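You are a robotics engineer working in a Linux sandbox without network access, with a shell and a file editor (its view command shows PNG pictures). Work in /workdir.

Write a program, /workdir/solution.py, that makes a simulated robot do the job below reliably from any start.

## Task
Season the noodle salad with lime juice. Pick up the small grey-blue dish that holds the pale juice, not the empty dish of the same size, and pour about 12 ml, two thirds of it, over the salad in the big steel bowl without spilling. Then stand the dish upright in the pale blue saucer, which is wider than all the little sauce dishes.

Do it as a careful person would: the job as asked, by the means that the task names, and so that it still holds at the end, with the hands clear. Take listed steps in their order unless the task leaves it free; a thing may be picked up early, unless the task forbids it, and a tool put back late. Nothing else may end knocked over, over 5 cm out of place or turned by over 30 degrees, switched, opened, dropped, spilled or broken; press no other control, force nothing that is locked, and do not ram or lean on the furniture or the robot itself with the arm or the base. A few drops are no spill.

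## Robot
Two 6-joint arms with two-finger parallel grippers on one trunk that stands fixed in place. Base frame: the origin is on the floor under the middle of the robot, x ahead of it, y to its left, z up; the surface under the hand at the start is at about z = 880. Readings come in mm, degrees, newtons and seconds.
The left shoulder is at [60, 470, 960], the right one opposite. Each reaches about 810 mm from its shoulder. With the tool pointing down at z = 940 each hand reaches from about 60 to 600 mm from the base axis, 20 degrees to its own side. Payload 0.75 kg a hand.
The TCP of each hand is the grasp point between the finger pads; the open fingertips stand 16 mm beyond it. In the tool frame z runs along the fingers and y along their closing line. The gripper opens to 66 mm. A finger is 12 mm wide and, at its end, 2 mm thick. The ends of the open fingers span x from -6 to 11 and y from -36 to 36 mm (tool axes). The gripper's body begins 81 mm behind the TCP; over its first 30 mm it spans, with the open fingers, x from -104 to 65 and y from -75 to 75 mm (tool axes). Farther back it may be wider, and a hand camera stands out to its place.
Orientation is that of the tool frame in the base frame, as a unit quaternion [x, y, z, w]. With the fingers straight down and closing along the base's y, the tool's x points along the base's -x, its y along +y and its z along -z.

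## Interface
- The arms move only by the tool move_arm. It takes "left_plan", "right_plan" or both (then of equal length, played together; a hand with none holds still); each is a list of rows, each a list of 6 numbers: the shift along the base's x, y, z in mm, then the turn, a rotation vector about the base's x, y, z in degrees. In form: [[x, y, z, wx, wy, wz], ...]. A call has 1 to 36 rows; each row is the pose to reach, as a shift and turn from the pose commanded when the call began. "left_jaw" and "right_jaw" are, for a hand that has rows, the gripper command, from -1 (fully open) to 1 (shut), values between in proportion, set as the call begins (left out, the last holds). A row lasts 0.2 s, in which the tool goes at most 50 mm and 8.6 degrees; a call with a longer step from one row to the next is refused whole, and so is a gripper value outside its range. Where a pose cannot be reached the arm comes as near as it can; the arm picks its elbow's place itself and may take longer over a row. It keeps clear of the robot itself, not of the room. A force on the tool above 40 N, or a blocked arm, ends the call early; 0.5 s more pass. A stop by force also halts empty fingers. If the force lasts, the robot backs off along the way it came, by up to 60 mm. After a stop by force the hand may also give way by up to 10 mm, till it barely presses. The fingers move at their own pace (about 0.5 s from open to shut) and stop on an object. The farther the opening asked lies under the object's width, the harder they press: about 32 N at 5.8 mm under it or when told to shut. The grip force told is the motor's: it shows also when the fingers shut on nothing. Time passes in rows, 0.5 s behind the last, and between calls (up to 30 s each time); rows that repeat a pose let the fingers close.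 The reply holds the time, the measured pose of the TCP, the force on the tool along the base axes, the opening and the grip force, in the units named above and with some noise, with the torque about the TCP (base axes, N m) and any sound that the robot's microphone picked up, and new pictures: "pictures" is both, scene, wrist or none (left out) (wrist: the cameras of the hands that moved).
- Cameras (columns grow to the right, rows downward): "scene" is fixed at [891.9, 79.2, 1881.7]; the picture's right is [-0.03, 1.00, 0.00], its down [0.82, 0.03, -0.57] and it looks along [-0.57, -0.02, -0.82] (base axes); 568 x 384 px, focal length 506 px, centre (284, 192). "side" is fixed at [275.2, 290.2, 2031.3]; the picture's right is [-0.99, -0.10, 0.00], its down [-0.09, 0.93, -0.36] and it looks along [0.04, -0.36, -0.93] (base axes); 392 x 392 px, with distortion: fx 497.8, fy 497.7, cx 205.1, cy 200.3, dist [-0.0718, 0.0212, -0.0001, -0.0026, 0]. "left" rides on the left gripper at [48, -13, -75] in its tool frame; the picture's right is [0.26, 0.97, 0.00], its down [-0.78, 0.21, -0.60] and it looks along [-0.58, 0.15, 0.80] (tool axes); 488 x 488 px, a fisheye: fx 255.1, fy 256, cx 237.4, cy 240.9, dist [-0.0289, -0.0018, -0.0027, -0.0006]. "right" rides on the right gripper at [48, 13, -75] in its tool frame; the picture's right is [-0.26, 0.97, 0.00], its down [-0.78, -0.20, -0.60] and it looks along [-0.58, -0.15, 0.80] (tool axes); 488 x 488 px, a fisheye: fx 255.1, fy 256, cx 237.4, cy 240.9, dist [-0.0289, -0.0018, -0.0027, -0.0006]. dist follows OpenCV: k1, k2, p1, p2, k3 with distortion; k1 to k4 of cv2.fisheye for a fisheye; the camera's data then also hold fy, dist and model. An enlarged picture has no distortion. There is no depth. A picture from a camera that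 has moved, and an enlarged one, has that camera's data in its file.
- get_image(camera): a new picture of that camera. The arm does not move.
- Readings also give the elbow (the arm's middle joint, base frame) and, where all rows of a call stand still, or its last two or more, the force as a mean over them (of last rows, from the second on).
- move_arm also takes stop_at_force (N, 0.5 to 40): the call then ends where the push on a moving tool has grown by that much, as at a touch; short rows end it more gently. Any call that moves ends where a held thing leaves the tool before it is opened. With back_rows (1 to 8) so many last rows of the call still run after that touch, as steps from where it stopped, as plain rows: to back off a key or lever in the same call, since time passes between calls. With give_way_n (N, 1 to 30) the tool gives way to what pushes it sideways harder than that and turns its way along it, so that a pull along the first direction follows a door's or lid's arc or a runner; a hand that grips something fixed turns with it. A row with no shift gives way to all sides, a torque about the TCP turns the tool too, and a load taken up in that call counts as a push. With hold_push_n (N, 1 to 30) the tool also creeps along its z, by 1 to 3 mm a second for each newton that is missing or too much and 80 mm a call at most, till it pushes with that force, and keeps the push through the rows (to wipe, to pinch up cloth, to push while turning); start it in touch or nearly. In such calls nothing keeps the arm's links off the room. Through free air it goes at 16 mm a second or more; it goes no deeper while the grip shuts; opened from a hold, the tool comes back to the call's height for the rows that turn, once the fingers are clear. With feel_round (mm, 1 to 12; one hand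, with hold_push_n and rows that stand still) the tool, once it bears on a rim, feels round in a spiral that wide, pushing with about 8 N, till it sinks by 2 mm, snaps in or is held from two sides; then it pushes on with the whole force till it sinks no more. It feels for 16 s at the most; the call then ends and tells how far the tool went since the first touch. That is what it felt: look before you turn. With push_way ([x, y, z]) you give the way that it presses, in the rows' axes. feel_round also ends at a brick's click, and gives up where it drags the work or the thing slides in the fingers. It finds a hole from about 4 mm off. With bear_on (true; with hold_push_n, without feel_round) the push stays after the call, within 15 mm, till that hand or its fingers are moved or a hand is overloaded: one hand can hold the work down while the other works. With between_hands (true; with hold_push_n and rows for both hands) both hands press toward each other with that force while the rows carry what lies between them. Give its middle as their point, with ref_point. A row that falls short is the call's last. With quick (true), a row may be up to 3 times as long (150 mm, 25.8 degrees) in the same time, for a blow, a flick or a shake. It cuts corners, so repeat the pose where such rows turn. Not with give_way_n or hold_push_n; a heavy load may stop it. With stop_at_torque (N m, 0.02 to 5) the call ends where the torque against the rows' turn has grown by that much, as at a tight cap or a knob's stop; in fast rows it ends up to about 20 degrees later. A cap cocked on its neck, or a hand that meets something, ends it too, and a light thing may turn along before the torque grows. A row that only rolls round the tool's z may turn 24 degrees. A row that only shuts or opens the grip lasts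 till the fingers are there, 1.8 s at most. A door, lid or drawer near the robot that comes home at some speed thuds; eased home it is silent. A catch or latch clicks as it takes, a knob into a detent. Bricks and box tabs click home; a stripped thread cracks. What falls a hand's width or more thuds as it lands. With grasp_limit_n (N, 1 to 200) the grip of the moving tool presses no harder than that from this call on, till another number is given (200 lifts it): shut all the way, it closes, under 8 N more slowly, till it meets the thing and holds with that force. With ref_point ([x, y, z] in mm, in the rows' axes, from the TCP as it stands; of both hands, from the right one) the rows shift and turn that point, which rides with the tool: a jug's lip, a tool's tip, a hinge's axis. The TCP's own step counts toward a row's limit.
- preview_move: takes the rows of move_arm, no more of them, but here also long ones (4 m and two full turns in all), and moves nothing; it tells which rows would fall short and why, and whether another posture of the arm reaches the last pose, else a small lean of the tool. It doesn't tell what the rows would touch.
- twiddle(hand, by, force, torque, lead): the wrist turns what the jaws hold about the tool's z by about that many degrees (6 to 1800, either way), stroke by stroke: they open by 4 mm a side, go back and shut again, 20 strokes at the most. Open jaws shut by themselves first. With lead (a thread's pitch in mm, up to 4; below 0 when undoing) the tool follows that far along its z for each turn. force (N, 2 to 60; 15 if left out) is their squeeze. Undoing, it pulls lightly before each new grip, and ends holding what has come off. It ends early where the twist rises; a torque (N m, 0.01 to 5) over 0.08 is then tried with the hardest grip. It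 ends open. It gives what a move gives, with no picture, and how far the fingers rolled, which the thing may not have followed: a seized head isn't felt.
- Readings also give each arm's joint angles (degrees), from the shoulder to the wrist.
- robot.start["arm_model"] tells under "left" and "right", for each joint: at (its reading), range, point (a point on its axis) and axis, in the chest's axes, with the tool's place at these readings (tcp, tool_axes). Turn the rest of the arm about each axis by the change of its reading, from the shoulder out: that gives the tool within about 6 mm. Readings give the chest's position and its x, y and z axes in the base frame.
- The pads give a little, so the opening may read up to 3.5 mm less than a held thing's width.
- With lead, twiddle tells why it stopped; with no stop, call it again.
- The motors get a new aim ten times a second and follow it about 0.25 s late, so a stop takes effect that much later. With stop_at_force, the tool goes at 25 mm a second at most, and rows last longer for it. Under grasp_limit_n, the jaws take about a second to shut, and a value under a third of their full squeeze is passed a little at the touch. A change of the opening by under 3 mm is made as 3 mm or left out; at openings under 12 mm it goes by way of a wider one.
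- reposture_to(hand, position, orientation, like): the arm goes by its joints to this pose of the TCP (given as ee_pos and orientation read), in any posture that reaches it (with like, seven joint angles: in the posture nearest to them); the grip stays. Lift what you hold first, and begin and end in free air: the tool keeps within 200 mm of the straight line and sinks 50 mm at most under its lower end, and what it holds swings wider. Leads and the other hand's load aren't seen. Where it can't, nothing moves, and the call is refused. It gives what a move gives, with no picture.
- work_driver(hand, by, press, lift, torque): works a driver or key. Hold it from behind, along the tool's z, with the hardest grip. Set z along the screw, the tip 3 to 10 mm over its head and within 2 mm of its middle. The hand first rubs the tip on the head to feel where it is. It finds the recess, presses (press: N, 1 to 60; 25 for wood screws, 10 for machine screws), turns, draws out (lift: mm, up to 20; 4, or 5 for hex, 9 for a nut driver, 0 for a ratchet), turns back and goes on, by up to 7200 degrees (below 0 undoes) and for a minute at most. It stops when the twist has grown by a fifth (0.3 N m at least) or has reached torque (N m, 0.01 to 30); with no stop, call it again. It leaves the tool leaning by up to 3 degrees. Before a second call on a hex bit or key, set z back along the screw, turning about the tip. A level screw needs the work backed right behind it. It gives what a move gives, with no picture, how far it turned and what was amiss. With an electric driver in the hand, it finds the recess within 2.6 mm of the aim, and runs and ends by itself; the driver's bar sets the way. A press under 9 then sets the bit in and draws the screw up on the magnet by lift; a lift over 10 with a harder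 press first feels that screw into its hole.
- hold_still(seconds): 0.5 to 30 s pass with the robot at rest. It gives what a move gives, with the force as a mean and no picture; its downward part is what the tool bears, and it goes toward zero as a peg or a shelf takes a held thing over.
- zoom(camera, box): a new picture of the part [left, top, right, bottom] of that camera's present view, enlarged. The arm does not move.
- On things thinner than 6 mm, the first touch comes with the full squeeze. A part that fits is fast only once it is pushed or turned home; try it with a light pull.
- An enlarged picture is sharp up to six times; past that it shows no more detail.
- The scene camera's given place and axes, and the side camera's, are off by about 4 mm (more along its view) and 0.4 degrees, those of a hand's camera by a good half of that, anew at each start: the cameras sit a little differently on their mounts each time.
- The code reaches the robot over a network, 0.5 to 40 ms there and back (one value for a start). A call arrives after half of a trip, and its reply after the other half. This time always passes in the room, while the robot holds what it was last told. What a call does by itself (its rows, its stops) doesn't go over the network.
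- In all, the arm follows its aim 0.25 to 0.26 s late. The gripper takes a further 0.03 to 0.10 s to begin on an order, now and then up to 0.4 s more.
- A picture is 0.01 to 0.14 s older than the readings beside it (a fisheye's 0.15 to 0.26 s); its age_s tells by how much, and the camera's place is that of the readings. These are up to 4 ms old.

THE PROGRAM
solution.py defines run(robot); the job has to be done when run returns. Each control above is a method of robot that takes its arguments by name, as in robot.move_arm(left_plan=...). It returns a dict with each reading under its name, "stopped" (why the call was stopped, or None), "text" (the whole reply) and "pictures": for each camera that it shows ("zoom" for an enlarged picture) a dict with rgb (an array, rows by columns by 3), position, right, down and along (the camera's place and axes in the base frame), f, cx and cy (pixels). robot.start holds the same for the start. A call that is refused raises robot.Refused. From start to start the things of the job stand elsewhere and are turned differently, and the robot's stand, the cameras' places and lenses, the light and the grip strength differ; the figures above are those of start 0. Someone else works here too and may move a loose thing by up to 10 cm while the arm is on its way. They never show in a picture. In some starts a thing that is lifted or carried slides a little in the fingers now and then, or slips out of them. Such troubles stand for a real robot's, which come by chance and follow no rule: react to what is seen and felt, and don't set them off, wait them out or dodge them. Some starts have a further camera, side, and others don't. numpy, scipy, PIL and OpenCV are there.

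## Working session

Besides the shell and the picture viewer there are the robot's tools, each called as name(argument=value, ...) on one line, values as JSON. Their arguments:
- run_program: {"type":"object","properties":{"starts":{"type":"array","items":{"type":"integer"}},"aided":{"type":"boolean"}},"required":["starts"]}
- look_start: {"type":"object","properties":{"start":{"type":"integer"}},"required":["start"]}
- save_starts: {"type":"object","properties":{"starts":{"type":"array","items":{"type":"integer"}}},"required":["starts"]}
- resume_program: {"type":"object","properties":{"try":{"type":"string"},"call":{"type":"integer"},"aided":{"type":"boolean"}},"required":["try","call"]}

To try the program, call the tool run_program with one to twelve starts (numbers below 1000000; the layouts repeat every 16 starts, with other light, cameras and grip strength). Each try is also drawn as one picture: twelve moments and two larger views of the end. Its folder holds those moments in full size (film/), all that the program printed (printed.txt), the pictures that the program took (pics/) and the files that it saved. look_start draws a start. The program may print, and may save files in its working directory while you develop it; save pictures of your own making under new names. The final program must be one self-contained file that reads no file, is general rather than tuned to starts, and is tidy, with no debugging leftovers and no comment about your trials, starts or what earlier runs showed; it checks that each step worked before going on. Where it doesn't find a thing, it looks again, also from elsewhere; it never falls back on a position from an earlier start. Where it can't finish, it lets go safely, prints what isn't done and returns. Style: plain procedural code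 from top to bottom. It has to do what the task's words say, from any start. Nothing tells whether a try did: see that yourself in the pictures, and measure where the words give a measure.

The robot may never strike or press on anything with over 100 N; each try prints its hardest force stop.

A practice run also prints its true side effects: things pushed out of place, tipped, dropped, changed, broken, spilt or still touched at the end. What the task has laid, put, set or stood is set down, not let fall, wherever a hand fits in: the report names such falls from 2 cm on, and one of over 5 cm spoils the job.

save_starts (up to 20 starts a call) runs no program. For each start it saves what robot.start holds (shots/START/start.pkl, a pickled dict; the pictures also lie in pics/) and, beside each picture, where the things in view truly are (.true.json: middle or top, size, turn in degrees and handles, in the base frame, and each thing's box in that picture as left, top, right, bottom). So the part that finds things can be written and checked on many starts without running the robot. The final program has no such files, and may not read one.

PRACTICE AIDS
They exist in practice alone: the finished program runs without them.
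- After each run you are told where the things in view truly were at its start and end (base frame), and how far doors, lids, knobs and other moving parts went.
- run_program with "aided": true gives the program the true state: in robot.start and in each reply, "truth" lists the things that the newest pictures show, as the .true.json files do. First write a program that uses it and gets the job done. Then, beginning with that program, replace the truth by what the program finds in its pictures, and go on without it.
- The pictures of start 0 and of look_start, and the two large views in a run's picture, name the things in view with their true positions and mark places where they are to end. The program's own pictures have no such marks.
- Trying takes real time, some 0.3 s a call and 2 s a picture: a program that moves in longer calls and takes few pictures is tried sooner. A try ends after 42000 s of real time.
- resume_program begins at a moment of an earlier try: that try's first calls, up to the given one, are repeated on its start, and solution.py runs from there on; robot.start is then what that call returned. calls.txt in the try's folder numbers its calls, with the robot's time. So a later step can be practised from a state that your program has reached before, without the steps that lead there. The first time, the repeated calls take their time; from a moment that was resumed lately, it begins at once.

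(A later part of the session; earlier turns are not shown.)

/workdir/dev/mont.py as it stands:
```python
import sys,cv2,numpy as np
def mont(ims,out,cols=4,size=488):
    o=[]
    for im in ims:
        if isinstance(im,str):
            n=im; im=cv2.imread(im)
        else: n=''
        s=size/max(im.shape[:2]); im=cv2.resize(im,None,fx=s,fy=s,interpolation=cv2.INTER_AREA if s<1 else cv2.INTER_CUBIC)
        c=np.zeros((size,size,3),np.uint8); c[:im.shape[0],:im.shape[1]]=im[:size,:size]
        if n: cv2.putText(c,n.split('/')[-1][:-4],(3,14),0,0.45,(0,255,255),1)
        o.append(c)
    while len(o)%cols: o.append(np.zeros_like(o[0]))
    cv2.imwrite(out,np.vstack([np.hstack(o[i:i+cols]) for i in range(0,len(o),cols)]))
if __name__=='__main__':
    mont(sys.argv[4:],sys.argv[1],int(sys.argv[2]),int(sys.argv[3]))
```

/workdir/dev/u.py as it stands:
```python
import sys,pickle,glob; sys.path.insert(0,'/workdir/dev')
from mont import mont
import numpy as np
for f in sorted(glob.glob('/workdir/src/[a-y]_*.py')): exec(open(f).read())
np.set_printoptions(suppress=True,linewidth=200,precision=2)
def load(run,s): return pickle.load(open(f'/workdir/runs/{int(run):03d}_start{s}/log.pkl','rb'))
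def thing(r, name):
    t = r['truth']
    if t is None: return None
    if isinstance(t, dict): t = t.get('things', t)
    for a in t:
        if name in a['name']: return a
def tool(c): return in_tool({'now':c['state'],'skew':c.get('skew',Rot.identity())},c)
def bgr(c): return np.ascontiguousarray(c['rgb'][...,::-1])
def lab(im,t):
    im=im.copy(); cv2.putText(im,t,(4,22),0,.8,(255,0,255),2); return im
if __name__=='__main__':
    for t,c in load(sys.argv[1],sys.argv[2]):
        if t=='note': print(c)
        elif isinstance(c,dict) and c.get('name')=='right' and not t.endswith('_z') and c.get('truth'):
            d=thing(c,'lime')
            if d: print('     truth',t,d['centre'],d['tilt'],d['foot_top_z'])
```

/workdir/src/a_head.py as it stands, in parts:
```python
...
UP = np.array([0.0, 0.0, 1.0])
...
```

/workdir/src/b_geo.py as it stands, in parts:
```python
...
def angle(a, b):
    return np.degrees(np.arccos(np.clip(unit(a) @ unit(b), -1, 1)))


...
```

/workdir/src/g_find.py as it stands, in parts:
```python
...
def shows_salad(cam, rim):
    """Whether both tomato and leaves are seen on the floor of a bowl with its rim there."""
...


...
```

```bash
cd /workdir; cat src/a_head.py src/b_geo.py src/c_motion.py src/d_cam.py
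```

```text
"""Pour two thirds of the lime juice over the salad and stand the dish in the saucer.

Lengths are in mm, angles in degrees, volumes in ml. The right arm does the job. Its readings
are some degrees off, so each thing is measured with the wrist camera just before it is needed.
"""
import cv2
import numpy as np
from scipy.ndimage import gaussian_filter, map_coordinates, maximum_filter
from scipy.optimize import least_squares
from scipy.spatial.transform import Rotation as Rot
import pickle  #D

UP = np.array([0.0, 0.0, 1.0])
DOWN = Rot.from_quat([0, 1, 0, 0])
COUNTER = 880.0
ROUND = np.linspace(0, 2 * np.pi, 120, endpoint=False)

# Rims: radius of the lip's middle, its half thickness, its height, and the wall's lean.
DISH = {"radius": 31.8, "lip": 1.4, "height": 25.7, "flare": 28}
SAUCER = {"radius": 45.6, "lip": 1.4, "height": 20.0, "flare": 45}
BOWL = {"radius": 137.0, "lip": 2.0, "height": 96.0, "flare": 40}

# The dish's inner face: depth under the rim at each radius.
INSIDE_RADIUS = [0, 19, 21.2, 23.1, 26.7, 30.2]
INSIDE_DEPTH = [19.6, 19.4, 18.4, 15.4, 7.7, 0]

# Front inner corner of an open fingertip and the middle line of the fingers, in tool axes.
TIP = np.array([7.5, 33.1, 16.0])
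FINGER_X = 2.5
WALL_LEAN = 25
PINCH_DEPTH = 17.2
TO_WALL = np.array([0.0, -1.0, 0.0])
HELD_AXIS = np.array([0.0, 0.44, -0.898])
GRIP = (3, 7, 15, 200)
DEPTH_AT_LIFT = 15.5
DEPTH_AT_BOWL = 11.5
REGRIPS = 8

POUR_DEPTH = 27
SWEEP_TILTS = [19, 33]
SWEEP = [-22, 42]
MENISCUS = 1.6
KEEP = 0.38
KEEP_AT_MOST = 0.46
REST = 9.7
LOOKOUTS = [(330, -280), (330, -80), (400, 100), (520, -120), (520, -300)]

JOINTS = [0, 1, 3, 4, 5, 6]
FRICTION = np.array([0.15, 0.85, 0.35, 0.2, 0.25, 0.2])
LOG = []  #D


def keep(tag, data):  #D
    LOG.append((tag, data))  #D
    return data  #D
#D
#D
class Trouble(Exception):
    """A step that cannot be finished."""


class Setback(Trouble):
    """A step that failed, but can be tried again with a fresh grip."""


# ---------------------------------------------------------------- geometry

def unit(v):
    v = np.asarray(v, float)
    return v / np.linalg.norm(v, axis=-1, keepdims=True)


def level(v, up=UP):
    """The direction of v within the plane square to up."""
    return unit(v - up * (v @ up))


def angle(a, b):
    return np.degrees(np.arccos(np.clip(unit(a) @ unit(b), -1, 1)))


def turn(axis, degrees):
    return Rot.from_rotvec(unit(axis) * np.radians(degrees))


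def frame(up, ahead):
    ahead = level(ahead, up)
    return Rot.from_matrix(np.c_[ahead, np.cross(up, ahead), up])


def across(n):
    """Two unit vectors square to n and to each other."""
    u = unit(np.cross(n, np.eye(3)[np.argmin(np.abs(n[:2]))]))
    return u, np.cross(n, u)


def spokes(n):
    u, v = across(n)
    return np.cos(ROUND)[:, None] * u + np.sin(ROUND)[:, None] * v


def pose(reading):
    return np.array(reading["right_ee_pos"], float), Rot.from_quat(reading["right_orientation"])


def pose_gap(p, R, p0, R0):
    return np.r_[p - p0, np.degrees((R * R0.inv()).as_rotvec())]


# ---------------------------------------------------------------- motion

def forward(model, q):
    """Tool position, orientation and Jacobian (per degree) at joint angles q."""
    spin, shift, axes = np.eye(3), np.zeros(3), []
    for reading, j in zip(q, JOINTS):
        axis, point = unit(model["axis"][j]), np.array(model["point"][j], float)
        axes.append((spin @ axis, spin @ point + shift))
        step = cv2.Rodrigues(axis * np.radians(reading - model["at"][j]))[0]
        spin, shift = spin @ step, spin @ (point - step @ point) + shift
    tcp = spin @ model["tcp"] + shift
    a, o = np.array(axes).transpose(1, 0, 2)
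    jacobian = np.hstack([np.radians(np.cross(a, tcp - o)), a]).T
    return tcp + model["chest"], Rot.from_matrix(spin @ np.array(model["tool_axes"]).T), jacobian


def inverse(model, p, R, q):
    """Joint angles near q for a tool pose, and whether they reach it."""
    for _ in range(40):
        p0, R0, jacobian = forward(model, q)
        gap = pose_gap(p, R, p0, R0)
        if np.abs(gap).max() < 0.01:
            break
        step = np.linalg.solve(jacobian.T @ jacobian + 0.003 * np.eye(6), jacobian.T @ gap)
        q = q + step / max(1, np.abs(step).max() / 15)
    low, high = np.array(model["range"])[JOINTS].T
    return q, np.abs(gap).max() < 0.5 and bool(np.all((q > low + 3) & (q < high - 3)))


def joints(arm):
    readings = np.array(arm["now"]["right_joint angles"], float)[JOINTS]
    return inverse(arm["model"], *pose(arm["now"]), readings)[0]


def new_arm(robot):
    start = robot.start
    model = dict(start["arm_model"]["right"], chest=np.array(start["chest position"], float))
    return {"robot": robot, "model": model, "now": start, "aim": pose(start), "sag": np.zeros(6),
            "shoulder": model["chest"] + model["point"][1], "camera_shift": np.zeros(3),
            "skew": Rot.identity(), "dish": None, "home": None, "full": None, "poured": False,
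            "regrips": 0, "last seen": {}}


def hand(arm):
    """The tool's pose, with its orientation corrected by what was last seen to stand level."""
    p, R = pose(arm["now"])
    return p, arm["skew"] * R


def reachable(arm, p, R):
    """Whether a pose is within reach, with some room to spare."""
    return all(inverse(arm["model"], p + extra * unit(p - arm["shoulder"]), arm["skew"].inv() * R, joints(arm))[1]
               for extra in (0, 25))


def follow(arm, path, hold, **options):
    """Run through tool poses, one a row, leading each joint by its friction and its sag."""
    model = arm["model"]
    q = first = mark = joints(arm)
    lead = inverse(model, *arm["aim"], q)[0] - q
    rows, way = [], np.zeros(6)
    for p, R in path + path[-1:] * hold:
        q, reached = inverse(model, p, R, q)
        if not reached:
            raise Setback("a pose is out of the arm's reach")
        moved = np.abs(q - mark) > 0.06
        way, mark = np.where(moved, np.sign(q - mark), way), np.where(moved, q, mark)
        wanted = np.where(way != 0, arm["sag"] + way * FRICTION, lead)
        lead = lead + np.clip(wanted - lead, -0.7 * FRICTION, 0.7 * FRICTION)
        rows.append(pose_gap(*forward(model, q + lead)[:2], *arm["aim"]))
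    arm["now"] = arm["robot"].move_arm(right_plan=np.array(rows).tolist(), **options)
    if arm["now"]["stopped"]:
        arm["aim"] = pose(arm["now"])
        return
    arm["aim"] = forward(model, q + lead)[:2]
    real = joints(arm)
    lag = q + lead - real
    sag = np.where(way * (real - first) > 0.15, 0.2 * arm["sag"] + 0.8 * (lag - way * FRICTION), arm["sag"])
    arm["sag"] = np.clip(np.clip(sag, lag - FRICTION, lag + FRICTION), -3, 3)
    keep("trace", (q, real - first, way, lag, real - q))  #D


def move(arm, p, R, speed=150, spin=30, point=np.zeros(3), hold=2, **options):
    """Ease to a pose, the given tool point going straight; speeds are peaks. False if stopped."""
    (p0, R0), R = pose(arm["now"]), arm["skew"].inv() * R
    swing = (R * R0.inv()).as_rotvec()
    begin, end = p0 + R0.apply(point), p + R.apply(point)
    seconds = 1.6 * max(np.linalg.norm(end - begin) / speed, np.degrees(np.linalg.norm(swing)) / spin)
    rows = max(3, int(np.ceil(seconds / 0.2)))
    parts = int(np.ceil(rows / (36 - hold)))
    rows = int(np.ceil(rows / parts))
    ease = 0.5 - 0.5 * np.cos(np.pi * np.arange(1, rows + 1) / rows)
    for part in range(parts):
        path = []
        for s in (part + ease) / parts:
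            Rs = Rot.from_rotvec(swing * s) * R0
            path.append((begin + s * (end - begin) - Rs.apply(point), Rs))
        follow(arm, path, hold, **options)
        if arm["now"]["stopped"]:
            break
    r = arm["now"]  #D
    keep("note", f"t {r['time_s']} move {np.round(p, 1)} err {np.round(pose_gap(*pose(r), p, R), 1)} F {r['right_ft_force']} w {r['right_grip_width']} {r['stopped'] or ''}")  #D
    return not arm["now"]["stopped"]


def settle(arm, p, R, within, **options):
    """Move to a pose and correct until the reading is near it. False if stopped."""
    for _ in range(4):
        if not move(arm, p, R, **options):
            return False
        if np.linalg.norm(pose(arm["now"])[0] - p) < within:
            break
    return True


def set_jaws(arm, opening, rows=3, **options):
    """Ask for an opening of the fingers with the arm at rest, and return the opening read."""
    arm["now"] = arm["robot"].move_arm(right_plan=[[0] * 6] * rows, right_jaw=1 - opening / 33, **options)
    if arm["now"]["stopped"]:
        arm["aim"] = pose(arm["now"])
    r = arm["now"]  #D
    keep("note", f"t {r['time_s']} jaws {opening} {options} w {r['right_grip_width']} f {r['right_grip_force']} p {r['right_ee_pos']} {r['stopped'] or ''}")  #D
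    return arm["now"]["right_grip_width"]


# ---------------------------------------------------------------- cameras

def project(cam, points):
    local = (np.atleast_2d(points) - cam["position"]) @ np.array([cam["right"], cam["down"], cam["along"]]).T
    x, y, z = local.T
    if cam.get("model") == "fisheye":
        r = np.hypot(x, y) + 1e-9
        t = np.arctan2(r, z)
        gain = t * np.polyval([*cam["dist"][::-1], 1], t * t) / r
        x, y = x * gain, y * gain
    else:
        x, y = x / np.maximum(z, 1), y / np.maximum(z, 1)
        if cam.get("dist") is not None:
            k1, k2, p1, p2, k3 = cam["dist"]
            r2 = np.minimum(x * x + y * y, 1.5)
            gain = np.polyval([k3, k2, k1, 1], r2)
            x, y = (x * gain + 2 * p1 * x * y + p2 * (r2 + 2 * x * x),
                    y * gain + 2 * p2 * x * y + p1 * (r2 + 2 * y * y))
    return np.c_[cam["cx"] + cam["f"] * x, cam["cy"] + cam.get("fy", cam["f"]) * y]


def sample(image, uv):
    return map_coordinates(image, [uv[..., 1], uv[..., 0]], order=1, mode="nearest")


def placed(arm, cam, name):
    """A picture's data, with the wrist camera's place corrected."""
    cam = dict(cam, name=name, position=np.array(cam["position"], float))
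    if name == "right":
        p, R = hand(arm)
        cam["position"] = p + arm["skew"].apply(cam["position"] - p) + R.apply(arm["camera_shift"])
        cam.update({key: arm["skew"].apply(cam[key]) for key in ("right", "down", "along")})
    return cam


def look(arm, name="right", tag="look"):
    reply = arm["robot"].get_image(camera=name)
    keep(tag, dict(placed(arm, reply["pictures"][name], name), state=arm["now"], skew=arm["skew"], dish=arm["dish"], truth=reply.get("truth")))  #D
    return placed(arm, reply["pictures"][name], name)


def close_up(arm, cam, centre, radius, tag="zoom"):
    """An enlarged picture round a point of the camera's present view, or None if it is out of view."""
    height, width = cam["rgb"].shape[:2]
    uv = project(cam, centre + radius * spokes(unit(centre - cam["position"])))
    middle, half = (uv.min(0) + uv.max(0)) / 2, np.ptp(uv, axis=0).max() / 2
    box = np.clip(np.r_[middle - half, middle + half], 0, [width, height] * 2).round().astype(int)
    if min(box[2:] - box[:2]) < max(half, 8):
        return None
    reply = arm["robot"].zoom(camera=cam["name"], box=box.tolist())
    keep(tag, dict(placed(arm, reply["pictures"]["zoom"], cam["name"]), state=arm["now"], skew=arm["skew"], dish=arm["dish"], truth=reply.get("truth")))  #D
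    return placed(arm, reply["pictures"]["zoom"], cam["name"])


def in_tool(arm, cam):
    """The same picture with its camera given in tool axes."""
    p, R = hand(arm)
    axes = {key: R.inv().apply(cam[key]) for key in ("right", "down", "along")}
    return dict(cam, position=R.inv().apply(cam["position"] - p), **axes)


def find_tip(cam, side):
    """Where the front inner corner of an open finger appears on the plane of the tips, and how well."""
    grain = 0.2
    x, y = np.meshgrid(np.arange(-18, 18, grain) + TIP[0], side * (np.arange(-16, 16, grain) + TIP[1]), indexing="ij")
    uv = project(cam, np.c_[x.ravel(), y.ravel(), np.full(x.size, TIP[2])]).reshape(*x.shape, 2)
    patch = sample(cam["rgb"].max(2).astype(np.float32), uv)
    dark, light = np.percentile(patch, [10, 70])
    patch = np.clip((patch - dark) / max(light - dark, 30), 0.2, 0.6)
    a, b = np.meshgrid(np.arange(-30, 16) * grain, np.arange(-15, 31) * grain, indexing="ij")
    corner = 1 - ((b >= 0) & (a <= -0.25 * np.maximum(b - 2, 0))).astype(np.float32)
    match = cv2.matchTemplate(patch.astype(np.float32), corner, cv2.TM_CCOEFF_NORMED)
    i, j = np.unravel_index(match.argmax(), match.shape)
    return np.array([x[i + 30, j + 15] + grain / 2, y[i + 30, j + 15] - side * grain / 2, TIP[2]]), match[i, j]


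def calibrate(arm, cam):
    """Correct the wrist camera's place by the open fingertips. False if they don't stand out."""
    cam = in_tool(arm, cam)
    (a, score_a), (b, score_b) = find_tip(cam, -1), find_tip(cam, 1)
    shift = TIP * [1, 0, 1] - 2 * TIP[1] / (b[1] - a[1]) * ((a + b) / 2 - cam["position"]) - cam["position"]
    keep("note", f"calibrate {shift.round(1)} {score_a:.2f} {score_b:.2f} {a[0] - b[0]:.1f}")  #D
    if min(score_a, score_b) < 0.9 or abs(a[0] - b[0]) > 2 or np.linalg.norm(shift) > 14:
        return False
    arm["camera_shift"] = arm["camera_shift"] + shift
    return True
```

```bash
cd /workdir; cat src/e_fit.py src/f_juice.py src/g_find.py
```

```text
# ---------------------------------------------------------------- rims

def tints(cam):
    """Log colour ratios of a picture, and masks of its vivid parts and of what is too dark to use."""
    if "tints" not in cam:
        rgb = cv2.GaussianBlur(cam["rgb"].astype(np.float32), (0, 0), 1.0)
        red, green, blue = np.log(rgb + 6).transpose(2, 0, 1)
        bright = rgb.max(2)
        dark = (bright < 0.36 * np.percentile(bright, 85)).astype(np.uint8)
        dark[:2] = dark[-2:] = dark[:, :2] = dark[:, -2:] = 1
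        cam["tints"] = {"blue": blue - red, "green": green - blue, "light": green,
                        "tomato": (red - green > 0.5).astype(np.float32),
                        "leaf": ((green - blue > 0.5) & (green > red)).astype(np.float32),
                        "dark": cv2.dilate(dark, np.ones((5, 5))).astype(np.float32)}
    return cam["tints"]


def spot(cam, shape, middle, span):
    """Places round middle where a rim of this shape is bluer than the counter, the likeliest first."""
    grain = shape["radius"] / 16
    steps = np.arange(-span - 22 * grain, span + 22 * grain, grain)
    x, y = np.meshgrid(middle[0] + steps, middle[1] + steps, indexing="ij")
    plane = np.dstack([x, y, np.full(x.shape, middle[2])])
    uv = project(cam, plane.reshape(-1, 3)).reshape(*x.shape, 2)
    blue, tomato, leaf, dark = (sample(tints(cam)[name], uv) for name in ("blue", "tomato", "leaf", "dark"))
    plain = np.maximum(dark, tomato) < 0.1
    if not plain.any():
        return []
    blue = np.maximum(blue, np.median(blue[plain]))
    score = np.zeros(x.shape)
    for spoke in spokes(UP)[::3, :2]:
        inner, outer = (tuple(-np.round(spoke * r).astype(int)) for r in (14.5, 19))
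        usable = np.maximum(np.roll(dark, inner, (0, 1)), np.roll(dark, outer, (0, 1))) < 0.1
        fall = np.roll(blue, inner, (0, 1)) - np.roll(blue, outer, (0, 1))
        score += np.tanh(fall / 0.1) * usable / 40
    tomato, leaf = cv2.blur(tomato, (19, 19)), cv2.blur(leaf, (19, 19))
    score += np.minimum(8 * np.minimum(tomato, leaf), 0.6) if shape is BOWL else -3 * (tomato + leaf)
    score[np.maximum(np.abs(x - middle[0]), np.abs(y - middle[1])) > span] = 0
    peaks = (score == maximum_filter(score, 25)) & (score > 0.3)
    return list(plane[peaks][np.argsort(-score[peaks])])


def seek_edges(cam, points, reach, margin, shine):
    """Round a rim, the nearest edges where blue ends or brightness jumps: pixels, normals, px per mm, strength."""
    uv = project(cam, points)
    along = np.roll(uv, -1, 0) - np.roll(uv, 1, 0)
    normal = unit(np.c_[along[:, 1], -along[:, 0]])
    normal *= np.sign(np.sum((uv - uv.mean(0)) * normal))
    side = unit(np.cross(points - cam["position"], np.roll(points, -1, 0) - np.roll(points, 1, 0)))
    scale = np.abs(np.sum((project(cam, points + side) - uv) * normal, 1)) + 1e-6
    step = max(reach / 24, 0.25 / np.median(scale))
    offsets = np.arange(-32, 33) * step
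    grid = uv[:, None] + ((offsets + margin) * scale[:, None])[..., None] * normal[:, None]
    blue, green, light = (7.5 * gaussian_filter(sample(tints(cam)[name], grid), (0.7, 3), (0, 1), mode=("wrap", "nearest"))
                          for name in ("blue", "green", "light"))
    edge = np.maximum(-blue, 0) + shine * (np.maximum(-light, 0.5 * light) + 4 * np.maximum(-green, 0))
    edge[sample(tints(cam)["dark"], grid) > 0.1] = 0
    best = np.clip((np.minimum(edge, 0.2 + 0.02 * edge) * np.exp(-0.5 * (offsets / reach) ** 2)).argmax(1), 1, 63)
    rows = np.arange(len(points))
    before, peak, after = edge[rows, best - 1], edge[rows, best], edge[rows, best + 1]
    fine = np.clip(0.5 * (before - after) / np.minimum(before - 2 * peak + after, -1e-9), -1, 1)
    found = uv + ((offsets[best] + fine * step) * scale)[:, None] * normal
    return found, normal, scale, np.where((before > 0) & (after > 0), peak, 0)


def misses(cam, points, edges):
    found, normal, scale, _ = edges
    return np.sum((project(cam, points) - found) * normal, 1) / scale


def fit_rim(cam, shape, centre, axis, reaches, prior=None, shine=0.0):
    """Fit a vessel's rim to a picture: centre, axis, and the share of the rim in view that agrees."""
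    (u, v), ring = across(axis), spokes(axis)

    def rim(x):
        n = unit(axis + np.radians(x[3]) * u + np.radians(x[4]) * v)
        return x[:3] + shape["radius"] * unit(ring - np.outer(ring @ n, n)), n

    def costs(x):
        points, n = rim(x)
        known = prior(x[:3], n) if prior else np.r_[0.3 * x[3:], 0.02 * (x[:3] - centre)]
        return np.r_[np.sqrt(trust) * misses(cam, points, edges) / spread, known]

    x = np.r_[centre, 0.0, 0.0]
    for reach in reaches:
        points, n = rim(x)
        edges = seek_edges(cam, points, reach, shape["lip"], shine)
        sight = cam["position"] - points
        clear = np.sum(sight * ring, 1) < np.tan(np.radians(shape["flare"])) * (sight @ n)
        seen = sample(tints(cam)["dark"], project(cam, points)) < 0.1
        weight = np.clip(edges[3] / 0.06, 0, 1) * np.where(clear, 1, 0.15) * seen
        spread = max(reach / 6, 0.15)
        for slack in (3, 1, 1):
            trust = weight / (1 + (misses(cam, rim(x)[0], edges) / (slack * spread)) ** 2)
            x = least_squares(costs, x, max_nfev=4).x
    points, n = rim(x)
    agree = (np.abs(misses(cam, points, edges)) < 2.5 * spread) & (edges[3] > 0.02)
    return x[:3], n, np.sum(agree & clear & seen) / max(np.sum(clear & seen), 45)


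# ---------------------------------------------------------------- juice

def dish_inside(centre, axis):
    """An even grid of points on the dish's inner face, and the area each covers seen along the axis."""
    grain = 0.35
    x, y = np.meshgrid(*[np.arange(-31, 31, grain)] * 2)
    within = np.hypot(x, y) < INSIDE_RADIUS[-1]
    x, y = x[within], y[within]
    u, v = across(axis)
    depth = np.interp(np.hypot(x, y), INSIDE_RADIUS, INSIDE_DEPTH)
    return centre + np.outer(x, u) + np.outer(y, v) - np.outer(depth, axis), grain ** 2


def volume_under(surface, centre, axis, up):
    points, area = dish_inside(centre, axis)
    return np.maximum(surface - points @ up, 0).sum() * area / (axis @ up) / 1000


def measure_juice(cam, centre, axis, up):
    """The volume under the juice's edge on the dish's inner face, and how clearly that edge shows."""
    points = dish_inside(centre, axis)[0]
    sight = cam["position"] - points
    at_rim = points + sight * (((centre - points) @ axis) / (sight @ axis))[:, None]
    uv = project(cam, points)
    seen = (np.linalg.norm(at_rim - centre, axis=1) < INSIDE_RADIUS[-1] - 1) & (sample(tints(cam)["dark"], uv) < 0.1)
    if seen.sum() < 2000:
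        return 0.0, 0.0
    heights, green = points[seen] @ up, sample(tints(cam)["green"], uv[seen])
    marks = np.arange(*np.percentile(heights, [2, 98]), 0.1)
    near = np.exp(-0.5 * ((heights - marks[:, None]) / 0.9) ** 2)
    below, above = near * (heights < marks[:, None]), near * (heights >= marks[:, None])
    step = below @ green / (below.sum(1) + 10) - above @ green / (above.sum(1) + 10)
    surface = marks[step.argmax()]
    return volume_under(surface, centre, axis, up), step.max()


def tilt_for(volume):
    """The tilt at which the dish keeps this much juice."""
    tilts = np.arange(50, 14, -2)
    kept = [volume_under(MENISCUS - INSIDE_RADIUS[-1] * np.sin(np.radians(tilt)), np.zeros(3), turn([0, 1, 0], tilt).apply(UP), UP)
            for tilt in tilts]
    return np.interp(volume, kept, tilts)


# ---------------------------------------------------------------- finding things

def mask_held(arm, cam):
    """Mark the held dish in a wrist picture as a part not to be used."""
    if arm["dish"]:
        (centre, axis), (p, R) = arm["dish"], hand(arm)
        outline = np.r_[centre + 35 * spokes(axis), centre - DISH["height"] * axis + 25 * spokes(axis)]
        hull = cv2.convexHull(project(cam, p + R.apply(outline)).round().astype(np.int32))
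        cv2.fillConvexPoly(tints(cam)["dark"], hull, 1.0)
    return cam


def level_by(arm, centre, axis, trust=1.0):
    """Turn the hand's frame about the tool so that a standing vessel is upright, and return its centre."""
    righting = Rot.align_vectors([UP], [axis])[0]
    p = hand(arm)[0]
    arm["skew"] = Rot.from_rotvec(trust * righting.as_rotvec()) * arm["skew"]
    return p + righting.apply(centre - p)


def best_of(fits):
    return max(fits, key=lambda fit: fit[2])


def plausible(fit, guess, least):
    centre, axis, share = fit
    keep("note", f"  coarse {centre.round(1)} tilt {angle(axis, UP):.1f} q {share:.2f}")  #D
    return share > least and angle(axis, UP) < 12 and abs(centre[2] - guess[2]) < 32


def shows_salad(cam, rim):
    """Whether both tomato and leaves are seen on the floor of a bowl with its rim there."""
    floor = project(cam, rim - 55 * UP + np.vstack([radius * spokes(UP) for radius in range(40, 110, 10)]))
    return min(sample(tints(cam)[name], floor).mean() for name in ("tomato", "leaf")) > 0.004


def locate_bowl(arm, guess):
    """The middle of the bowl's rim near guess, by the wrist camera, or None."""
    cam, fits = mask_held(arm, look(arm, tag="loc")), []
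    for shift in sorted(([x, y, 0] for x in range(-105, 106, 35) for y in range(-105, 106, 35)), key=np.linalg.norm):
        fit = fit_rim(cam, BOWL, guess + shift, UP, (20, 14, 10, 6, 3, 2))
        fits += [fit] if plausible(fit, guess, 0.42) and shows_salad(cam, fit[0]) else []
        if fits and fits[-1][2] > 0.65:
            break
    return level_by(arm, *best_of(fits)[:2]) if fits else None


def locate(arm, shape, guess):
    """The middle of a standing vessel's rim near guess, by the wrist camera, or None. A dish must hold juice."""
    if shape is BOWL:
        return locate_bowl(arm, guess)
    cam = mask_held(arm, look(arm, tag="loc"))
    for start in spot(cam, shape, guess, 130)[:3] + [guess]:
        fit = best_of(fit_rim(cam, shape, start, UP, reaches) for reaches in ((6, 4, 3, 2), (12, 8, 5, 3, 2)))
        near = close_up(arm, cam, fit[0], 1.3 * shape["radius"], "loc_z") if plausible(fit, guess, 0.67) else None
        if near is None:
            continue
        centre, axis, share = fit_rim(mask_held(arm, near), shape, *fit[:2], (3, 1.5, 0.8))
        keep("note", f"  fine {centre.round(1)} tilt {angle(axis, UP):.1f} q {share:.2f}")  #D
        if shape is DISH:
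            arm["juice"], contrast = measure_juice(near, centre, axis, axis)
            keep("note", f"  juice {arm['juice']:.1f} {contrast:.3f}")  #D
        if share > 0.6 and (shape is not DISH or contrast > 0.018):
            return level_by(arm, centre, axis)
    return None


def sightings(arm, cams, shape):
    """Likely places of a vessel within the arm's range, the best of each picture first."""
    middle = np.array([450, -100, COUNTER + shape["height"]])
    ranked = [(rank, place) for cam in cams for rank, place in enumerate(
        c for c in spot(cam, shape, middle, 420) if np.linalg.norm(c - arm["shoulder"]) < 700 + shape["radius"])]
    return [place for rank, place in sorted(ranked, key=lambda pair: pair[0]) if rank < 2]


def look_round(arm):
    return [look(arm, cam["name"]) for cam in arm["overview"]]


def seek(arm, shape, name, view):
    """Find a vessel: go to view(place, attempt) for each likely place till the wrist camera confirms it."""
    tried = []
    places = [arm["last seen"][name]] if name in arm["last seen"] else sightings(arm, arm["overview"], shape)[:1]
    for lookout in [None] + LOOKOUTS:
        if lookout:
            places = sightings(arm, look_round(arm), shape) + [np.r_[lookout, COUNTER + shape["height"]]]
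        for place in places:
            attempt = sum(np.linalg.norm(place - other) < 60 for other in tried)
            tried.append(place)
            spot_pose = view(place, attempt) if attempt < 2 else None
            if spot_pose and reachable(arm, *spot_pose):
                travel(arm, *spot_pose)
                found = locate(arm, shape, place)
                if found is not None:
                    arm["last seen"][name] = found
                    return found
    raise Trouble(f"the {name} was not found")
```

```bash
cd /workdir; cat src/h_job.py
```

```text
# ---------------------------------------------------------------- holding the dish

def pinch_pose(centre, side, back=0.0):
    """The tool pose with the fingers astride the dish's wall on one side, drawn back along them."""
    lean = np.radians(WALL_LEAN)
    z, y = -np.cos(lean) * UP - np.sin(lean) * side, np.sin(lean) * UP - np.cos(lean) * side
    R = Rot.from_matrix(np.c_[np.cross(y, z), y, z])
    return centre + (DISH["radius"] - 0.4) * side + R.apply([-FINGER_X, 1.5, PINCH_DEPTH - TIP[2] - back]), R


def carry_pose(arm, centre, side):
    """The tool pose that holds the dish upright with its rim's middle at centre, pinched on that side."""
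    held, axis = arm["dish"]
    R = frame(UP, side) * frame(axis, TO_WALL).inv()
    return centre - R.apply(held), R


def held_centre(arm):
    p, R = hand(arm)
    return p + R.apply(arm["dish"][0])


def pinched_wall(centre, axis):
    """The point of the rim between the fingers, in tool axes."""
    return centre + DISH["radius"] * level(TO_WALL, axis)


def pinch_prior(centre, axis):
    """How far a place of the dish in the hand is from one that the shut fingers allow."""
    x, y, z = pinched_wall(centre, axis)
    return np.array([(x - FINGER_X) / 0.5, (y + 1.5) / 0.2, (z - 1.5) / 8, axis[0] / 0.015, (axis[1] - HELD_AXIS[1]) / 0.005])


def feel_hold(arm):
    """Notice by the fingers' opening if the dish has left them."""
    if arm["dish"] and (arm["now"]["right_grip_width"] < 1 or "left the tool" in str(arm["now"]["stopped"])):
        arm["dish"] = None
        raise Setback("the dish slipped out of the fingers")


def check_hold(arm, tag="held"):
    """Measure how the dish sits in the fingers; return the wrist picture, a close-up in tool axes, and the fit's share."""
    feel_hold(arm)
    cam = look(arm, tag=tag)
    near = in_tool(arm, close_up(arm, cam, held_centre(arm), 44, tag + "_z"))
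    centre, axis = arm["dish"]
    centre, axis, share = best_of(fit_rim(near, DISH, centre + [0, 0, slide], axis, (5, 3, 1.5, 0.8), pinch_prior, 0.4)
                                  for slide in (0, 6, 12))
    keep("note", f"  {tag} C {centre.round(1)} n {axis.round(3)} q {share:.2f} depth {TIP[2] - pinched_wall(centre, axis)[2]:.1f} w {arm['now']['right_grip_width']}")  #D
    if share > 0.45:
        arm["dish"] = centre, axis
    return cam, near, share


def insist_on_hold(arm, depth):
    """Ask for a fresh grip if the dish has slid towards the fingertips, the less readily the more there were."""
    check_hold(arm, "insist")
    if TIP[2] - pinched_wall(*arm["dish"])[2] < depth - 0.6 * arm["regrips"] and arm["regrips"] < REGRIPS - 2:
        raise Setback("the dish slid in the fingers")


def travel(arm, p, R, **options):
    """A move through free air, gentle enough for the juice."""
    done = move(arm, p, R, **{"speed": 100 if arm["dish"] else 200, "spin": 22 if arm["dish"] else 35, **options})
    feel_hold(arm)
    if not done:
        raise Setback(f"the arm was stopped: {arm['now']['stopped']}")


def lower_dish(arm, centre, side):
    """Lower the dish its last few millimetres till its rim's middle is at centre."""
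    for gap in (6, 3, 0, -2):
        sag = arm["sag"]
        travel(arm, *carry_pose(arm, centre + gap * UP, side), speed=12)
        keep("note", f"  down {gap} at {(held_centre(arm) - centre).round(1)}")  #D
        if (held_centre(arm) - centre)[2] < 1.2:
            break
    arm["sag"] = sag


def let_go(arm):
    """Open the fingers a little and draw them straight out."""
    set_jaws(arm, 13, 6, grasp_limit_n=5)
    arm["dish"] = None
    p, R = hand(arm)
    move(arm, p + R.apply([0, 0, -25]), R, speed=25)
    move(arm, p + R.apply([0, 0, -80]), R, speed=80, right_jaw=1 - 22 / 33)


def rise(arm):
    """Go straight up till the hand, and the dish if it is held, are clear of everything on the counter."""
    if arm["dish"]:
        centre, side = held_centre(arm), level(hand(arm)[1].apply(level(TO_WALL, arm["dish"][1])))
        if centre[2] < COUNTER + 140:
            travel(arm, *carry_pose(arm, np.r_[centre[:2], COUNTER + 155], side), speed=50)
    else:
        p, R = hand(arm)
        if p[2] < COUNTER + 140:
            move(arm, np.r_[p[:2], COUNTER + 155], R, speed=80)


def free_hand(arm):
    """Stand the dish back where it was picked up if it is still held, and take the hand clear."""
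    if arm["dish"]:
        centre, side, skew = arm["home"]
        if np.linalg.norm((held_centre(arm) - centre)[:2]) > 30:
            rise(arm)
            arm["skew"] = skew
            travel(arm, *carry_pose(arm, centre + 125 * UP, side))
            check_hold(arm, "back")
        for gap in (35, 14):
            if held_centre(arm)[2] > centre[2] + gap:
                travel(arm, *carry_pose(arm, centre + gap * UP, side), speed=2 * gap)
                check_hold(arm, "back")
        lower_dish(arm, centre, side)
        let_go(arm)
    else:
        set_jaws(arm, 22, grasp_limit_n=5)
    rise(arm)


# ---------------------------------------------------------------- picking up

def find_bowl(arm):
    """Roughly where the bowl stands, by the fixed cameras or else from the wrist."""
    places = sightings(arm, arm["overview"], BOWL)
    return places[0] if places else seek(arm, BOWL, "salad bowl", lambda place, attempt: (place + 170 * UP, DOWN))


def calibrate_camera(arm, bowl):
    """Hold the open fingers over bare counter beside the bowl and calibrate the wrist camera by them."""
    for shift in ([20, -235], [-40, -250], [-30, -190], [60, -280]):
        place = np.r_[bowl[:2] + shift, COUNTER + 150]
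        if reachable(arm, place, DOWN) and move(arm, place, DOWN, 200, 35, right_jaw=-1) and calibrate(arm, look(arm, tag="cal")):
            return


def pinch_side(arm, dish, bowl):
    """The side of the dish to pinch: away from the bowl, as nearly as the arm can."""
    sides = [turn(UP, swing).apply(level(dish - bowl)) for swing in (0, -30, 30, -60, 60)]
    return next((side for side in sides if all(reachable(arm, *pinch_pose(dish, side, back)) for back in (0, 150))), sides[0])


def reach_dish(arm, dish, side):
    """Bring the open fingers astride the wall, measuring on the way; return where the dish stands."""
    for back, leeway in ((70, 35), (28, 14)):
        travel(arm, *pinch_pose(dish, side, back), speed=80)
        seen = locate(arm, DISH, dish)
        if seen is None or np.linalg.norm(seen - dish) > leeway:
            raise Setback("the dish is no longer where it was seen")
        dish = seen
    settle(arm, *pinch_pose(dish, side, 18), 1.5, speed=25)
    for _ in range(3):
        travel(arm, *pinch_pose(dish, side), speed=15)
        if hand(arm)[0][2] < pinch_pose(dish, side)[0][2] + 0.6:
            break
    near = close_up(arm, look(arm, tag="open"), dish, 44, "open_z")
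    seen, _, share = fit_rim(near, DISH, dish, UP, (5, 3, 1.5, 0.8), lambda c, n: np.r_[n[:2] / 0.01, (c - dish) / 10])
    keep("note", f"  open {(seen - dish).round(1)} q {share:.2f} wall {pinched_wall(hand(arm)[1].inv().apply(seen - hand(arm)[0]), HELD_AXIS).round(1)}")  #D
    if share < 0.5 or np.linalg.norm(seen - dish) > 5:
        travel(arm, *pinch_pose(dish, side, 30), speed=25)
        raise Setback("the fingers are not astride the dish's wall")
    return seen


def pick_up(arm, bowl):
    def view(place, attempt):
        return pinch_pose(place, turn(UP, -35 * attempt).apply(pinch_side(arm, place, bowl)), 150)

    set_jaws(arm, 22, 1)
    dish = seek(arm, DISH, "dish of lime juice", view)
    side = pinch_side(arm, dish, bowl)
    dish = reach_dish(arm, dish, side)
    arm["full"], arm["home"] = arm["full"] or arm["juice"], (dish, side, arm["skew"])
    for force in GRIP:
        set_jaws(arm, 0, 8 if force == GRIP[0] else 3, grasp_limit_n=force)
    arm["dish"] = np.array([FINGER_X, -1.5, TIP[2] - PINCH_DEPTH]) - DISH["radius"] * level(TO_WALL, HELD_AXIS), HELD_AXIS
    if check_hold(arm, "shut")[2] < 0.45 or arm["now"]["right_grip_width"] > 5:
        let_go(arm)
        raise Setback("the fingers did not shut on the dish's wall")
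    for height, speed in ((15, 15), (125, 60)):
        travel(arm, *carry_pose(arm, dish + height * UP, side), speed=speed)
        insist_on_hold(arm, DEPTH_AT_LIFT)


# ---------------------------------------------------------------- pouring

def pour_pose(arm, bowl, short, ahead, tilt, lift):
    """The tool pose that tips the dish low over the salad, and its lip in tool axes.

    The lip stands short of the bowl's middle towards the shoulder, and ahead of it the way it pours.
    """
    side = level(arm["shoulder"] - bowl)
    way = np.cross(UP, side)
    foot = DISH["height"] * np.cos(np.radians(tilt)) - 10 * np.sin(np.radians(tilt))
    lip = bowl + short * side + ahead * way + (foot - POUR_DEPTH + lift) * UP
    p, R = carry_pose(arm, lip - DISH["radius"] * way, side)
    tipping = turn(np.cross(UP, way), tilt)
    return lip + tipping.apply(p - lip), tipping * R, R.inv().apply(lip - p)


def shortfall(arm, bowl, stages):
    """How far short of the bowl's middle the dish must stay for the arm to reach all these stages."""
    return next((short for short in range(30, 200, 10)
                 if all(reachable(arm, *pour_pose(arm, bowl, short, *stage)[:2]) for stage in stages)), 200)


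def over_bowl(arm, bowl, ahead, back=0):
    """The tool pose that holds the dish upright above the bowl's rim."""
    return pour_pose(arm, bowl, max(shortfall(arm, bowl, [(ahead, 0, 70)]), 60) + back, ahead, 0, 70)[:2]


def tip_dish(arm, bowl, short, tilt, lift, spin, hold):
    """Tip the dish about its lip; return the bowl's new place, or None if it is not made out, and the dish's tilt."""
    p, R, lip = pour_pose(arm, bowl, short, np.interp(tilt, SWEEP_TILTS, SWEEP), tilt, lift)
    travel(arm, p, R, speed=40, spin=spin, point=lip, hold=hold)
    cam = mask_held(arm, check_hold(arm, "tip")[0])
    centre, axis, share = fit_rim(cam, BOWL, bowl, UP, (10, 6, 3, 2, 1.2) if lift else (6, 3, 2, 1.2))
    keep("note", f"  bowl {centre.round(1)} tilt {angle(axis, UP):.1f} q {share:.2f}")  #D
    seen, trust = None, 0.5 if tilt else 1.0
    if share > 0.3 and angle(axis, UP) < 5.5 and np.linalg.norm(centre - bowl) < 18:
        seen = bowl + trust * (level_by(arm, centre, axis, trust) - bowl)
    keep("note", f"  POUR asked {tilt:.1f} tilt {angle(hand(arm)[1].apply(arm['dish'][1]), UP):.1f}")  #D
    return seen, angle(hand(arm)[1].apply(arm["dish"][1]), UP)


def enter_bowl(arm):
    """Bring the upright dish down into the bowl; return the bowl's place and how far short of its middle the dish is."""
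    for _ in range(3):
        bowl = seek(arm, BOWL, "salad bowl", lambda place, attempt: over_bowl(arm, place, -10, 10 + 35 * attempt))
        insist_on_hold(arm, DEPTH_AT_BOWL)
        short = shortfall(arm, bowl, [(SWEEP[0], 0, 25), (SWEEP[0], 13, 0), (SWEEP[1], 38, 0), (SWEEP[1], 0, 20)])
        if short > 75:
            raise Trouble("the salad is out of the arm's reach")
        bowl = tip_dish(arm, bowl, short, 0, 25, 6, 3)[0]
        if bowl is not None:
            return bowl, short
        rise(arm)
    raise Trouble("the bowl's rim could not be made out for the pour")


def tip_up_to(arm, bowl, short, top):
    """Tip the dish to an angle step by step, leading the stream across the salad, then right it and lift it out."""
    asked = 12
    for _ in range(10):
        seen, tilt = tip_dish(arm, bowl, short, asked, 5 * (asked < 15), 6 if asked < 15 else 3, 3 if asked < 20 else 8)
        bowl = bowl if seen is None else seen
        if tilt > top - 1.2:
            break
        asked = min(max(tilt + 3.8, SWEEP_TILTS[0]), top)
    p, R, lip = pour_pose(arm, bowl, short, SWEEP[1], 0, 20)
    travel(arm, p, R, spin=12, point=lip)
    travel(arm, *over_bowl(arm, bowl, SWEEP[1]), speed=60)


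def juice_left(arm):
    """The juice in the upright dish, as the median of three looks."""
    volumes = []
    for _ in range(3):
        arm["now"] = arm["robot"].hold_still(seconds=1.0)
        volumes.append(measure_juice(check_hold(arm, "left")[1], *arm["dish"], hand(arm)[1].inv().apply(UP))[0])
    keep("note", f"  LEFT {np.round(volumes, 1)} of {arm['full']:.1f} at {angle(hand(arm)[1].apply(arm['dish'][1]), UP):.1f}")  #D
    return np.median(volumes)


def pour(arm):
    """Tip the dish to where it keeps a good third, measure what is left, and pour on if that is too much."""
    top = tilt_for(KEEP * arm["full"])
    for more in (0, 1.5, 3):
        tip_up_to(arm, *enter_bowl(arm), top + more)
        if juice_left(arm) < KEEP_AT_MOST * arm["full"]:
            break
    else:
        print("Not done: less than two thirds of the juice seem to be poured.")
    arm["poured"] = True


# ---------------------------------------------------------------- standing the dish in the saucer

def refit_saucer(arm, saucer):
    """The saucer's place in a close-up from where the hand now is, or None."""
    near = close_up(arm, check_hold(arm, "down")[0], saucer, 62, "saucer_z")
    centre, _, share = fit_rim(mask_held(arm, near), SAUCER, saucer, UP, (5, 3, 1.5, 0.8),
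                               lambda c, n: np.r_[n[:2] / 0.01, (c - saucer) / [10, 10, 2]])
    keep("note", f"  refit {(centre - saucer).round(1)} q {share:.2f}")  #D
    return centre if share > 0.5 and np.linalg.norm(centre - saucer) < 9 else None


def over_saucer(arm, saucer, height, aside):
    """The tool pose that holds the dish above the saucer's rim, and aside so that the camera sees past it."""
    side = level(arm["shoulder"] - saucer)
    return carry_pose(arm, saucer + height * UP + aside * np.cross(UP, side), side)


def glide_to(arm, saucer):
    """Carry the dish level till it is past the bowl, then down beside the saucer; return the saucer's place, or None."""
    here = held_centre(arm)
    line = np.linspace(here, np.r_[saucer[:2], here[2]], 30)
    near_bowl = np.linalg.norm((line - arm["last seen"]["salad bowl"])[:, :2], axis=1) < BOWL["radius"] + 75
    if near_bowl.any():
        travel(arm, *over_saucer(arm, line[near_bowl][-1], 0, 0))
        check_hold(arm, "way")
    travel(arm, *over_saucer(arm, saucer, 68, 40))
    check_hold(arm, "presaucer")
    return locate(arm, SAUCER, saucer)


def reach_saucer(arm, place):
    """Bring the dish just over the saucer, measuring on the way; return the saucer's place, or None if it is not there."""
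    saucer = glide_to(arm, place)
    for gap in (28, 14):
        if saucer is not None:
            arm["last seen"]["saucer"] = saucer
            travel(arm, *over_saucer(arm, saucer, REST + gap, 0), speed=1.2 * gap)
            saucer = refit_saucer(arm, saucer)
    return saucer


def stands_in(arm, saucer):
    """Whether the dish is seen upright in the saucer."""
    near = close_up(arm, look(arm, tag="free"), saucer, 62, "free_z")
    if near is None:
        return False
    saucer, up, _ = fit_rim(near, SAUCER, saucer, UP, (8, 5, 3, 1.5, 0.8))
    centre, axis, share = fit_rim(near, DISH, saucer + REST * up, up, (5, 3, 1.5, 0.8), shine=0.4)
    keep("note", f"  END {(centre - saucer).round(1)} tilt {angle(axis, up):.1f} q {share:.2f} juice {np.round(measure_juice(near, centre, axis, up), 3).tolist()} of {arm['full']:.1f}")  #D
    return share > 0.45 and angle(axis, up) < 10 and np.linalg.norm(centre - saucer - REST * up) < 10


def lower_into_saucer(arm):
    """Go straight to where the fixed cameras show the saucer; if it is not there, seek it from higher up."""
    places = [] if "saucer" in arm["last seen"] else sightings(arm, look_round(arm), SAUCER)[:1]
    for _ in range(4):
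        place = places.pop() if places else seek(arm, SAUCER, "saucer", lambda place, attempt: over_saucer(arm, place, 135, 60 + 30 * attempt))
        saucer = reach_saucer(arm, place)
        if saucer is not None:
            side = level(arm["shoulder"] - saucer)
            return lower_dish(arm, saucer + REST * UP - 1.5 * side, side)
        rise(arm)
    raise Trouble("the saucer could not be made out under the dish")


def stand_in_saucer(arm):
    """Set the dish down in the saucer and look whether it stands there, also if it left the fingers early."""
    try:
        lower_into_saucer(arm)
    except Setback:
        if arm["dish"] or "saucer" not in arm["last seen"]:
            raise
    let_go(arm)
    saucer = arm["last seen"]["saucer"]
    arm["last seen"]["dish of lime juice"] = saucer + REST * UP
    stands = stands_in(arm, saucer)
    rise(arm)
    if not (stands | stands_in(arm, saucer)):
        raise Setback("the dish is not seen upright in the saucer")


# ---------------------------------------------------------------- the job

def recover(arm):
    """Free the hand, whatever comes in between."""
    for _ in range(2):
        try:
            return free_hand(arm)
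        except (Trouble, arm["robot"].Refused):
            continue


def job(robot, arm):
    pictures = robot.start["pictures"]
    arm["overview"] = [placed(arm, pictures[name], name) for name in ("scene", "side") if name in pictures]
    bowl = find_bowl(arm)
    calibrate_camera(arm, bowl)
    while True:
        try:
            pick_up(arm, bowl)
            if not arm["poured"]:
                pour(arm)
            stand_in_saucer(arm)
            close_up(arm, arm["overview"][-1], bowl, 220, "end_bowl")  #D
            return
        except Setback as why:
            keep("note", f"  ! {why}")  #D
            if arm["regrips"] == REGRIPS:
                raise
            arm["regrips"] += 1
            recover(arm)


def run(robot):
    keep("start", robot.start)  #D
    arm = new_arm(robot)
    try:
        job(robot, arm)
    except (Trouble, robot.Refused) as why:
        recover(arm)
        print(f"Not done: {'' if arm['poured'] else 'pouring the juice and '}standing the dish in the saucer, as {why}.")
    finally:  #D
        pickle.dump(LOG, open('log.pkl', 'wb'))  #D
```

```bash
cd /workdir; cat dev/t12.py; ls -la dev/bowlfits.pkl; ls runs; cat dev/s.py
```

```text
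from u import *
o=[]
for run,s,B,fits in pickle.load(open('bowlfits.pkl','rb')):
    ok=[f for f in fits if angle(f[1],UP)<12 and abs(f[0][2]-976)<32]
    c=[c for t,c in load(run,s) if t=='loc' and c['dish']][0]
    good=[f for f in ok if np.linalg.norm(f[0]-B)<25]; best=best_of(good)
    bad=[f for f in ok if np.linalg.norm(f[0]-best[0])>12 and shows_salad(c,f[0])]
    if bad and best_of(bad)[2]>best[2]-.12:
        w=best_of(bad); print(run,s,(best[0]-B).round(),round(angle(best[1],UP),1),round(best[2],2),'| false',(w[0]-B).round(),round(angle(w[1],UP),1),round(w[2],2))
        im=bgr(c).copy()
        for f,col in ((best,(0,255,0)),(w,(0,0,255))):
            for u_,v_ in project(c,f[0]+137*spokes(f[1])): cv2.circle(im,(int(u_),int(v_)),1,col,-1)
        o.append(lab(im,str(s)))
mont(o,'m.png',4,420)
-rw-r--r-- 1 agent agent 219830 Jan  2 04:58 dev/bowlfits.pkl
002_start0
003_start0
004_start0
005_start0
006_start0
007_start0
007_start1
007_start10
007_start13
007_start2
007_start27
007_start28
007_start6
008_start0
008_start2
008_start3
008_start5
009_start5
010_start0
010_start1
010_start3
011_start11
011_start4
011_start5
011_start7
011_start8
011_start9
012_start0
012_start11
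012_start5
012_start9
013_start11
013_start2
013_start5
013_start8
014_start16
014_start19
014_start20
014_start22
014_start32
014_start35
014_start36
014_start38
015_start17
015_start20
015_start21
015_start23
015_start24
015_start25
015_start26
015_start29
015_start30
015_start31
015_start35
015_start44
016_start11
016_start17
016_start27
016_start29
016_start33
016_start35
016_start45
016_start51
017_start52
017_start54
017_start56
017_start58
017_start60
017_start62
018_start64
018_start65
018_start66
018_start68
018_start70
018_start72
018_start74
018_start76
from u import *
import re,os
def summary(run,s):
    L=load(run,s); notes=[c for t,c in L if t=='note']
    pr=open(f'/workdir/runs/{int(run):03d}_start{s}/printed.txt').read().strip()
    print(f'== {run}/{s}',pr[-200:])
    dep=[(n.split()[0][:2],re.search(r'depth (\S+)',n)[1],re.search(r' q (\S+)',n)[1]) for n in notes if ' depth ' in n]
    out=[];last=None
    for a,b,c in dep:
        if a!=last or abs(float(b)-lb)>1.8 or float(c)<.5: out.append(f'{a if a!=last else ""}{float(b):.0f}'+(f'(q{c})' if float(c)<.5 else '')); lb=float(b)
        last=a
    print('  depth',' '.join(out))
    tr=[thing(c,'lime')['tilt'] if thing(c,'lime') else '?' for t,c in L if t=='tip' and c.get('truth')]
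    po=[re.findall(r'-?[\d.]+',n) for n in notes if 'POUR' in n]
    bq=[float(re.search(r' q (\S+)',n)[1]) for n in notes if n.startswith('  bowl')]
    if po: print('  tilt',' '.join(f'{float(p[1]):.0f}{"/%s"%tr[i] if tr else ""}' for i,p in enumerate(po)),'| minq',min(bq),'| locs',sum(t=='loc' for t,c in L))
    print('  ',' | '.join(re.sub(r'\s+',' ',n.strip()) for n in notes if n.startswith(('  END','  !','  LEFT'))))
    if '-v' in sys.argv: print('  ',' | '.join(re.sub(r'\s+',' ',n.strip()) for n in notes if n.startswith(('  open','  refit','  down ','calib')) and 'depth' not in n))
if __name__=='__main__':
    run=sys.argv[1]
    for s in [a for a in sys.argv[2:] if a!='-v'] or sorted(int(d.split('start')[1]) for d in glob.glob(f'/workdir/runs/{int(run):03d}_start*')): summary(run,s)
```

```bash
cd /workdir/dev; cat > t13.py <<'E'
from u import *
D=pickle.load(open('bowlfits.pkl','rb'))
print(len(D))
def sim(pt,pz,stop,least=.42):
    bad=0;n=[];res=[]
    for run,s,B,fits,sal in DD:
        sc=lambda f:f[2]-pt*angle(f[1],UP)-pz*abs(f[0][2]-976)
        got=[];k=0
        for f,ok in zip(fits,sal):
            k+=1
            if f[2]>least and angle(f[1],UP)<12 and abs(f[0][2]-976)<32 and ok:
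                got.append(f)
                if sc(f)>stop: break
        n.append(k)
        if not got: res.append((run,s,'none'));continue
        b=max(got,key=sc)
        good=[f for f in fits if np.linalg.norm(f[0]-B)<25 and angle(f[1],UP)<5]
        ref=max(good,key=sc)
        e=np.linalg.norm(b[0]-ref[0])
        if e>6: res.append((run,s,round(e),round(angle(b[1],UP),1),round(b[2],2),round(sc(b),2),round(sc(ref),2)))
    print(pt,pz,stop,'mean fits',np.mean(n).round(1),res)
DD=[]
for run,s,B,fits in D:
    c=[c for t,c in load(run,s) if t=='loc' and c['dish']][0]
    DD.append((run,s,B,fits,[shows_salad(c,f[0]) for f in fits]))
for a in [(0,0,.65),(.02,.003,.55),(.02,.003,.6),(.03,.003,.55),(.03,.004,.5),(.02,.003,2),(.03,.004,2)]: sim(*a)
E
python3 t13.py
```

```text
33
0 0 0.65 mean fits 17.9 [('015', 35, 7, np.float64(2.5), np.float64(0.68), np.float64(0.68), np.float64(0.76)), ('017', 54, 44, np.float64(4.7), np.float64(0.66), np.float64(0.66), np.float64(0.62)), ('017', 58, 'none')]
0.02 0.003 0.55 mean fits 12.4 [('015', 35, 7, np.float64(2.5), np.float64(0.68), np.float64(0.6), np.float64(0.68)), ('017', 58, 'none')]
0.02 0.003 0.6 mean fits 17.5 [('015', 35, 7, np.float64(2.5), np.float64(0.68), np.float64(0.6), np.float64(0.68)), ('017', 58, 'none')]
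0.03 0.003 0.55 mean fits 13.5 [('015', 35, 7, np.float64(2.5), np.float64(0.68), np.float64(0.58), np.float64(0.65)), ('017', 58, 'none')]
0.03 0.004 0.5 mean fits 12.4 [('015', 35, 7, np.float64(2.5), np.float64(0.68), np.float64(0.57), np.float64(0.64)), ('016', 51, 7, np.float64(4.3), np.float64(0.73), np.float64(0.56), np.float64(0.69)), ('017', 58, 'none')]
0.02 0.003 2 mean fits 49.0 [('017', 58, 'none')]
0.03 0.004 2 mean fits 49.0 [('017', 58, 'none')]
```

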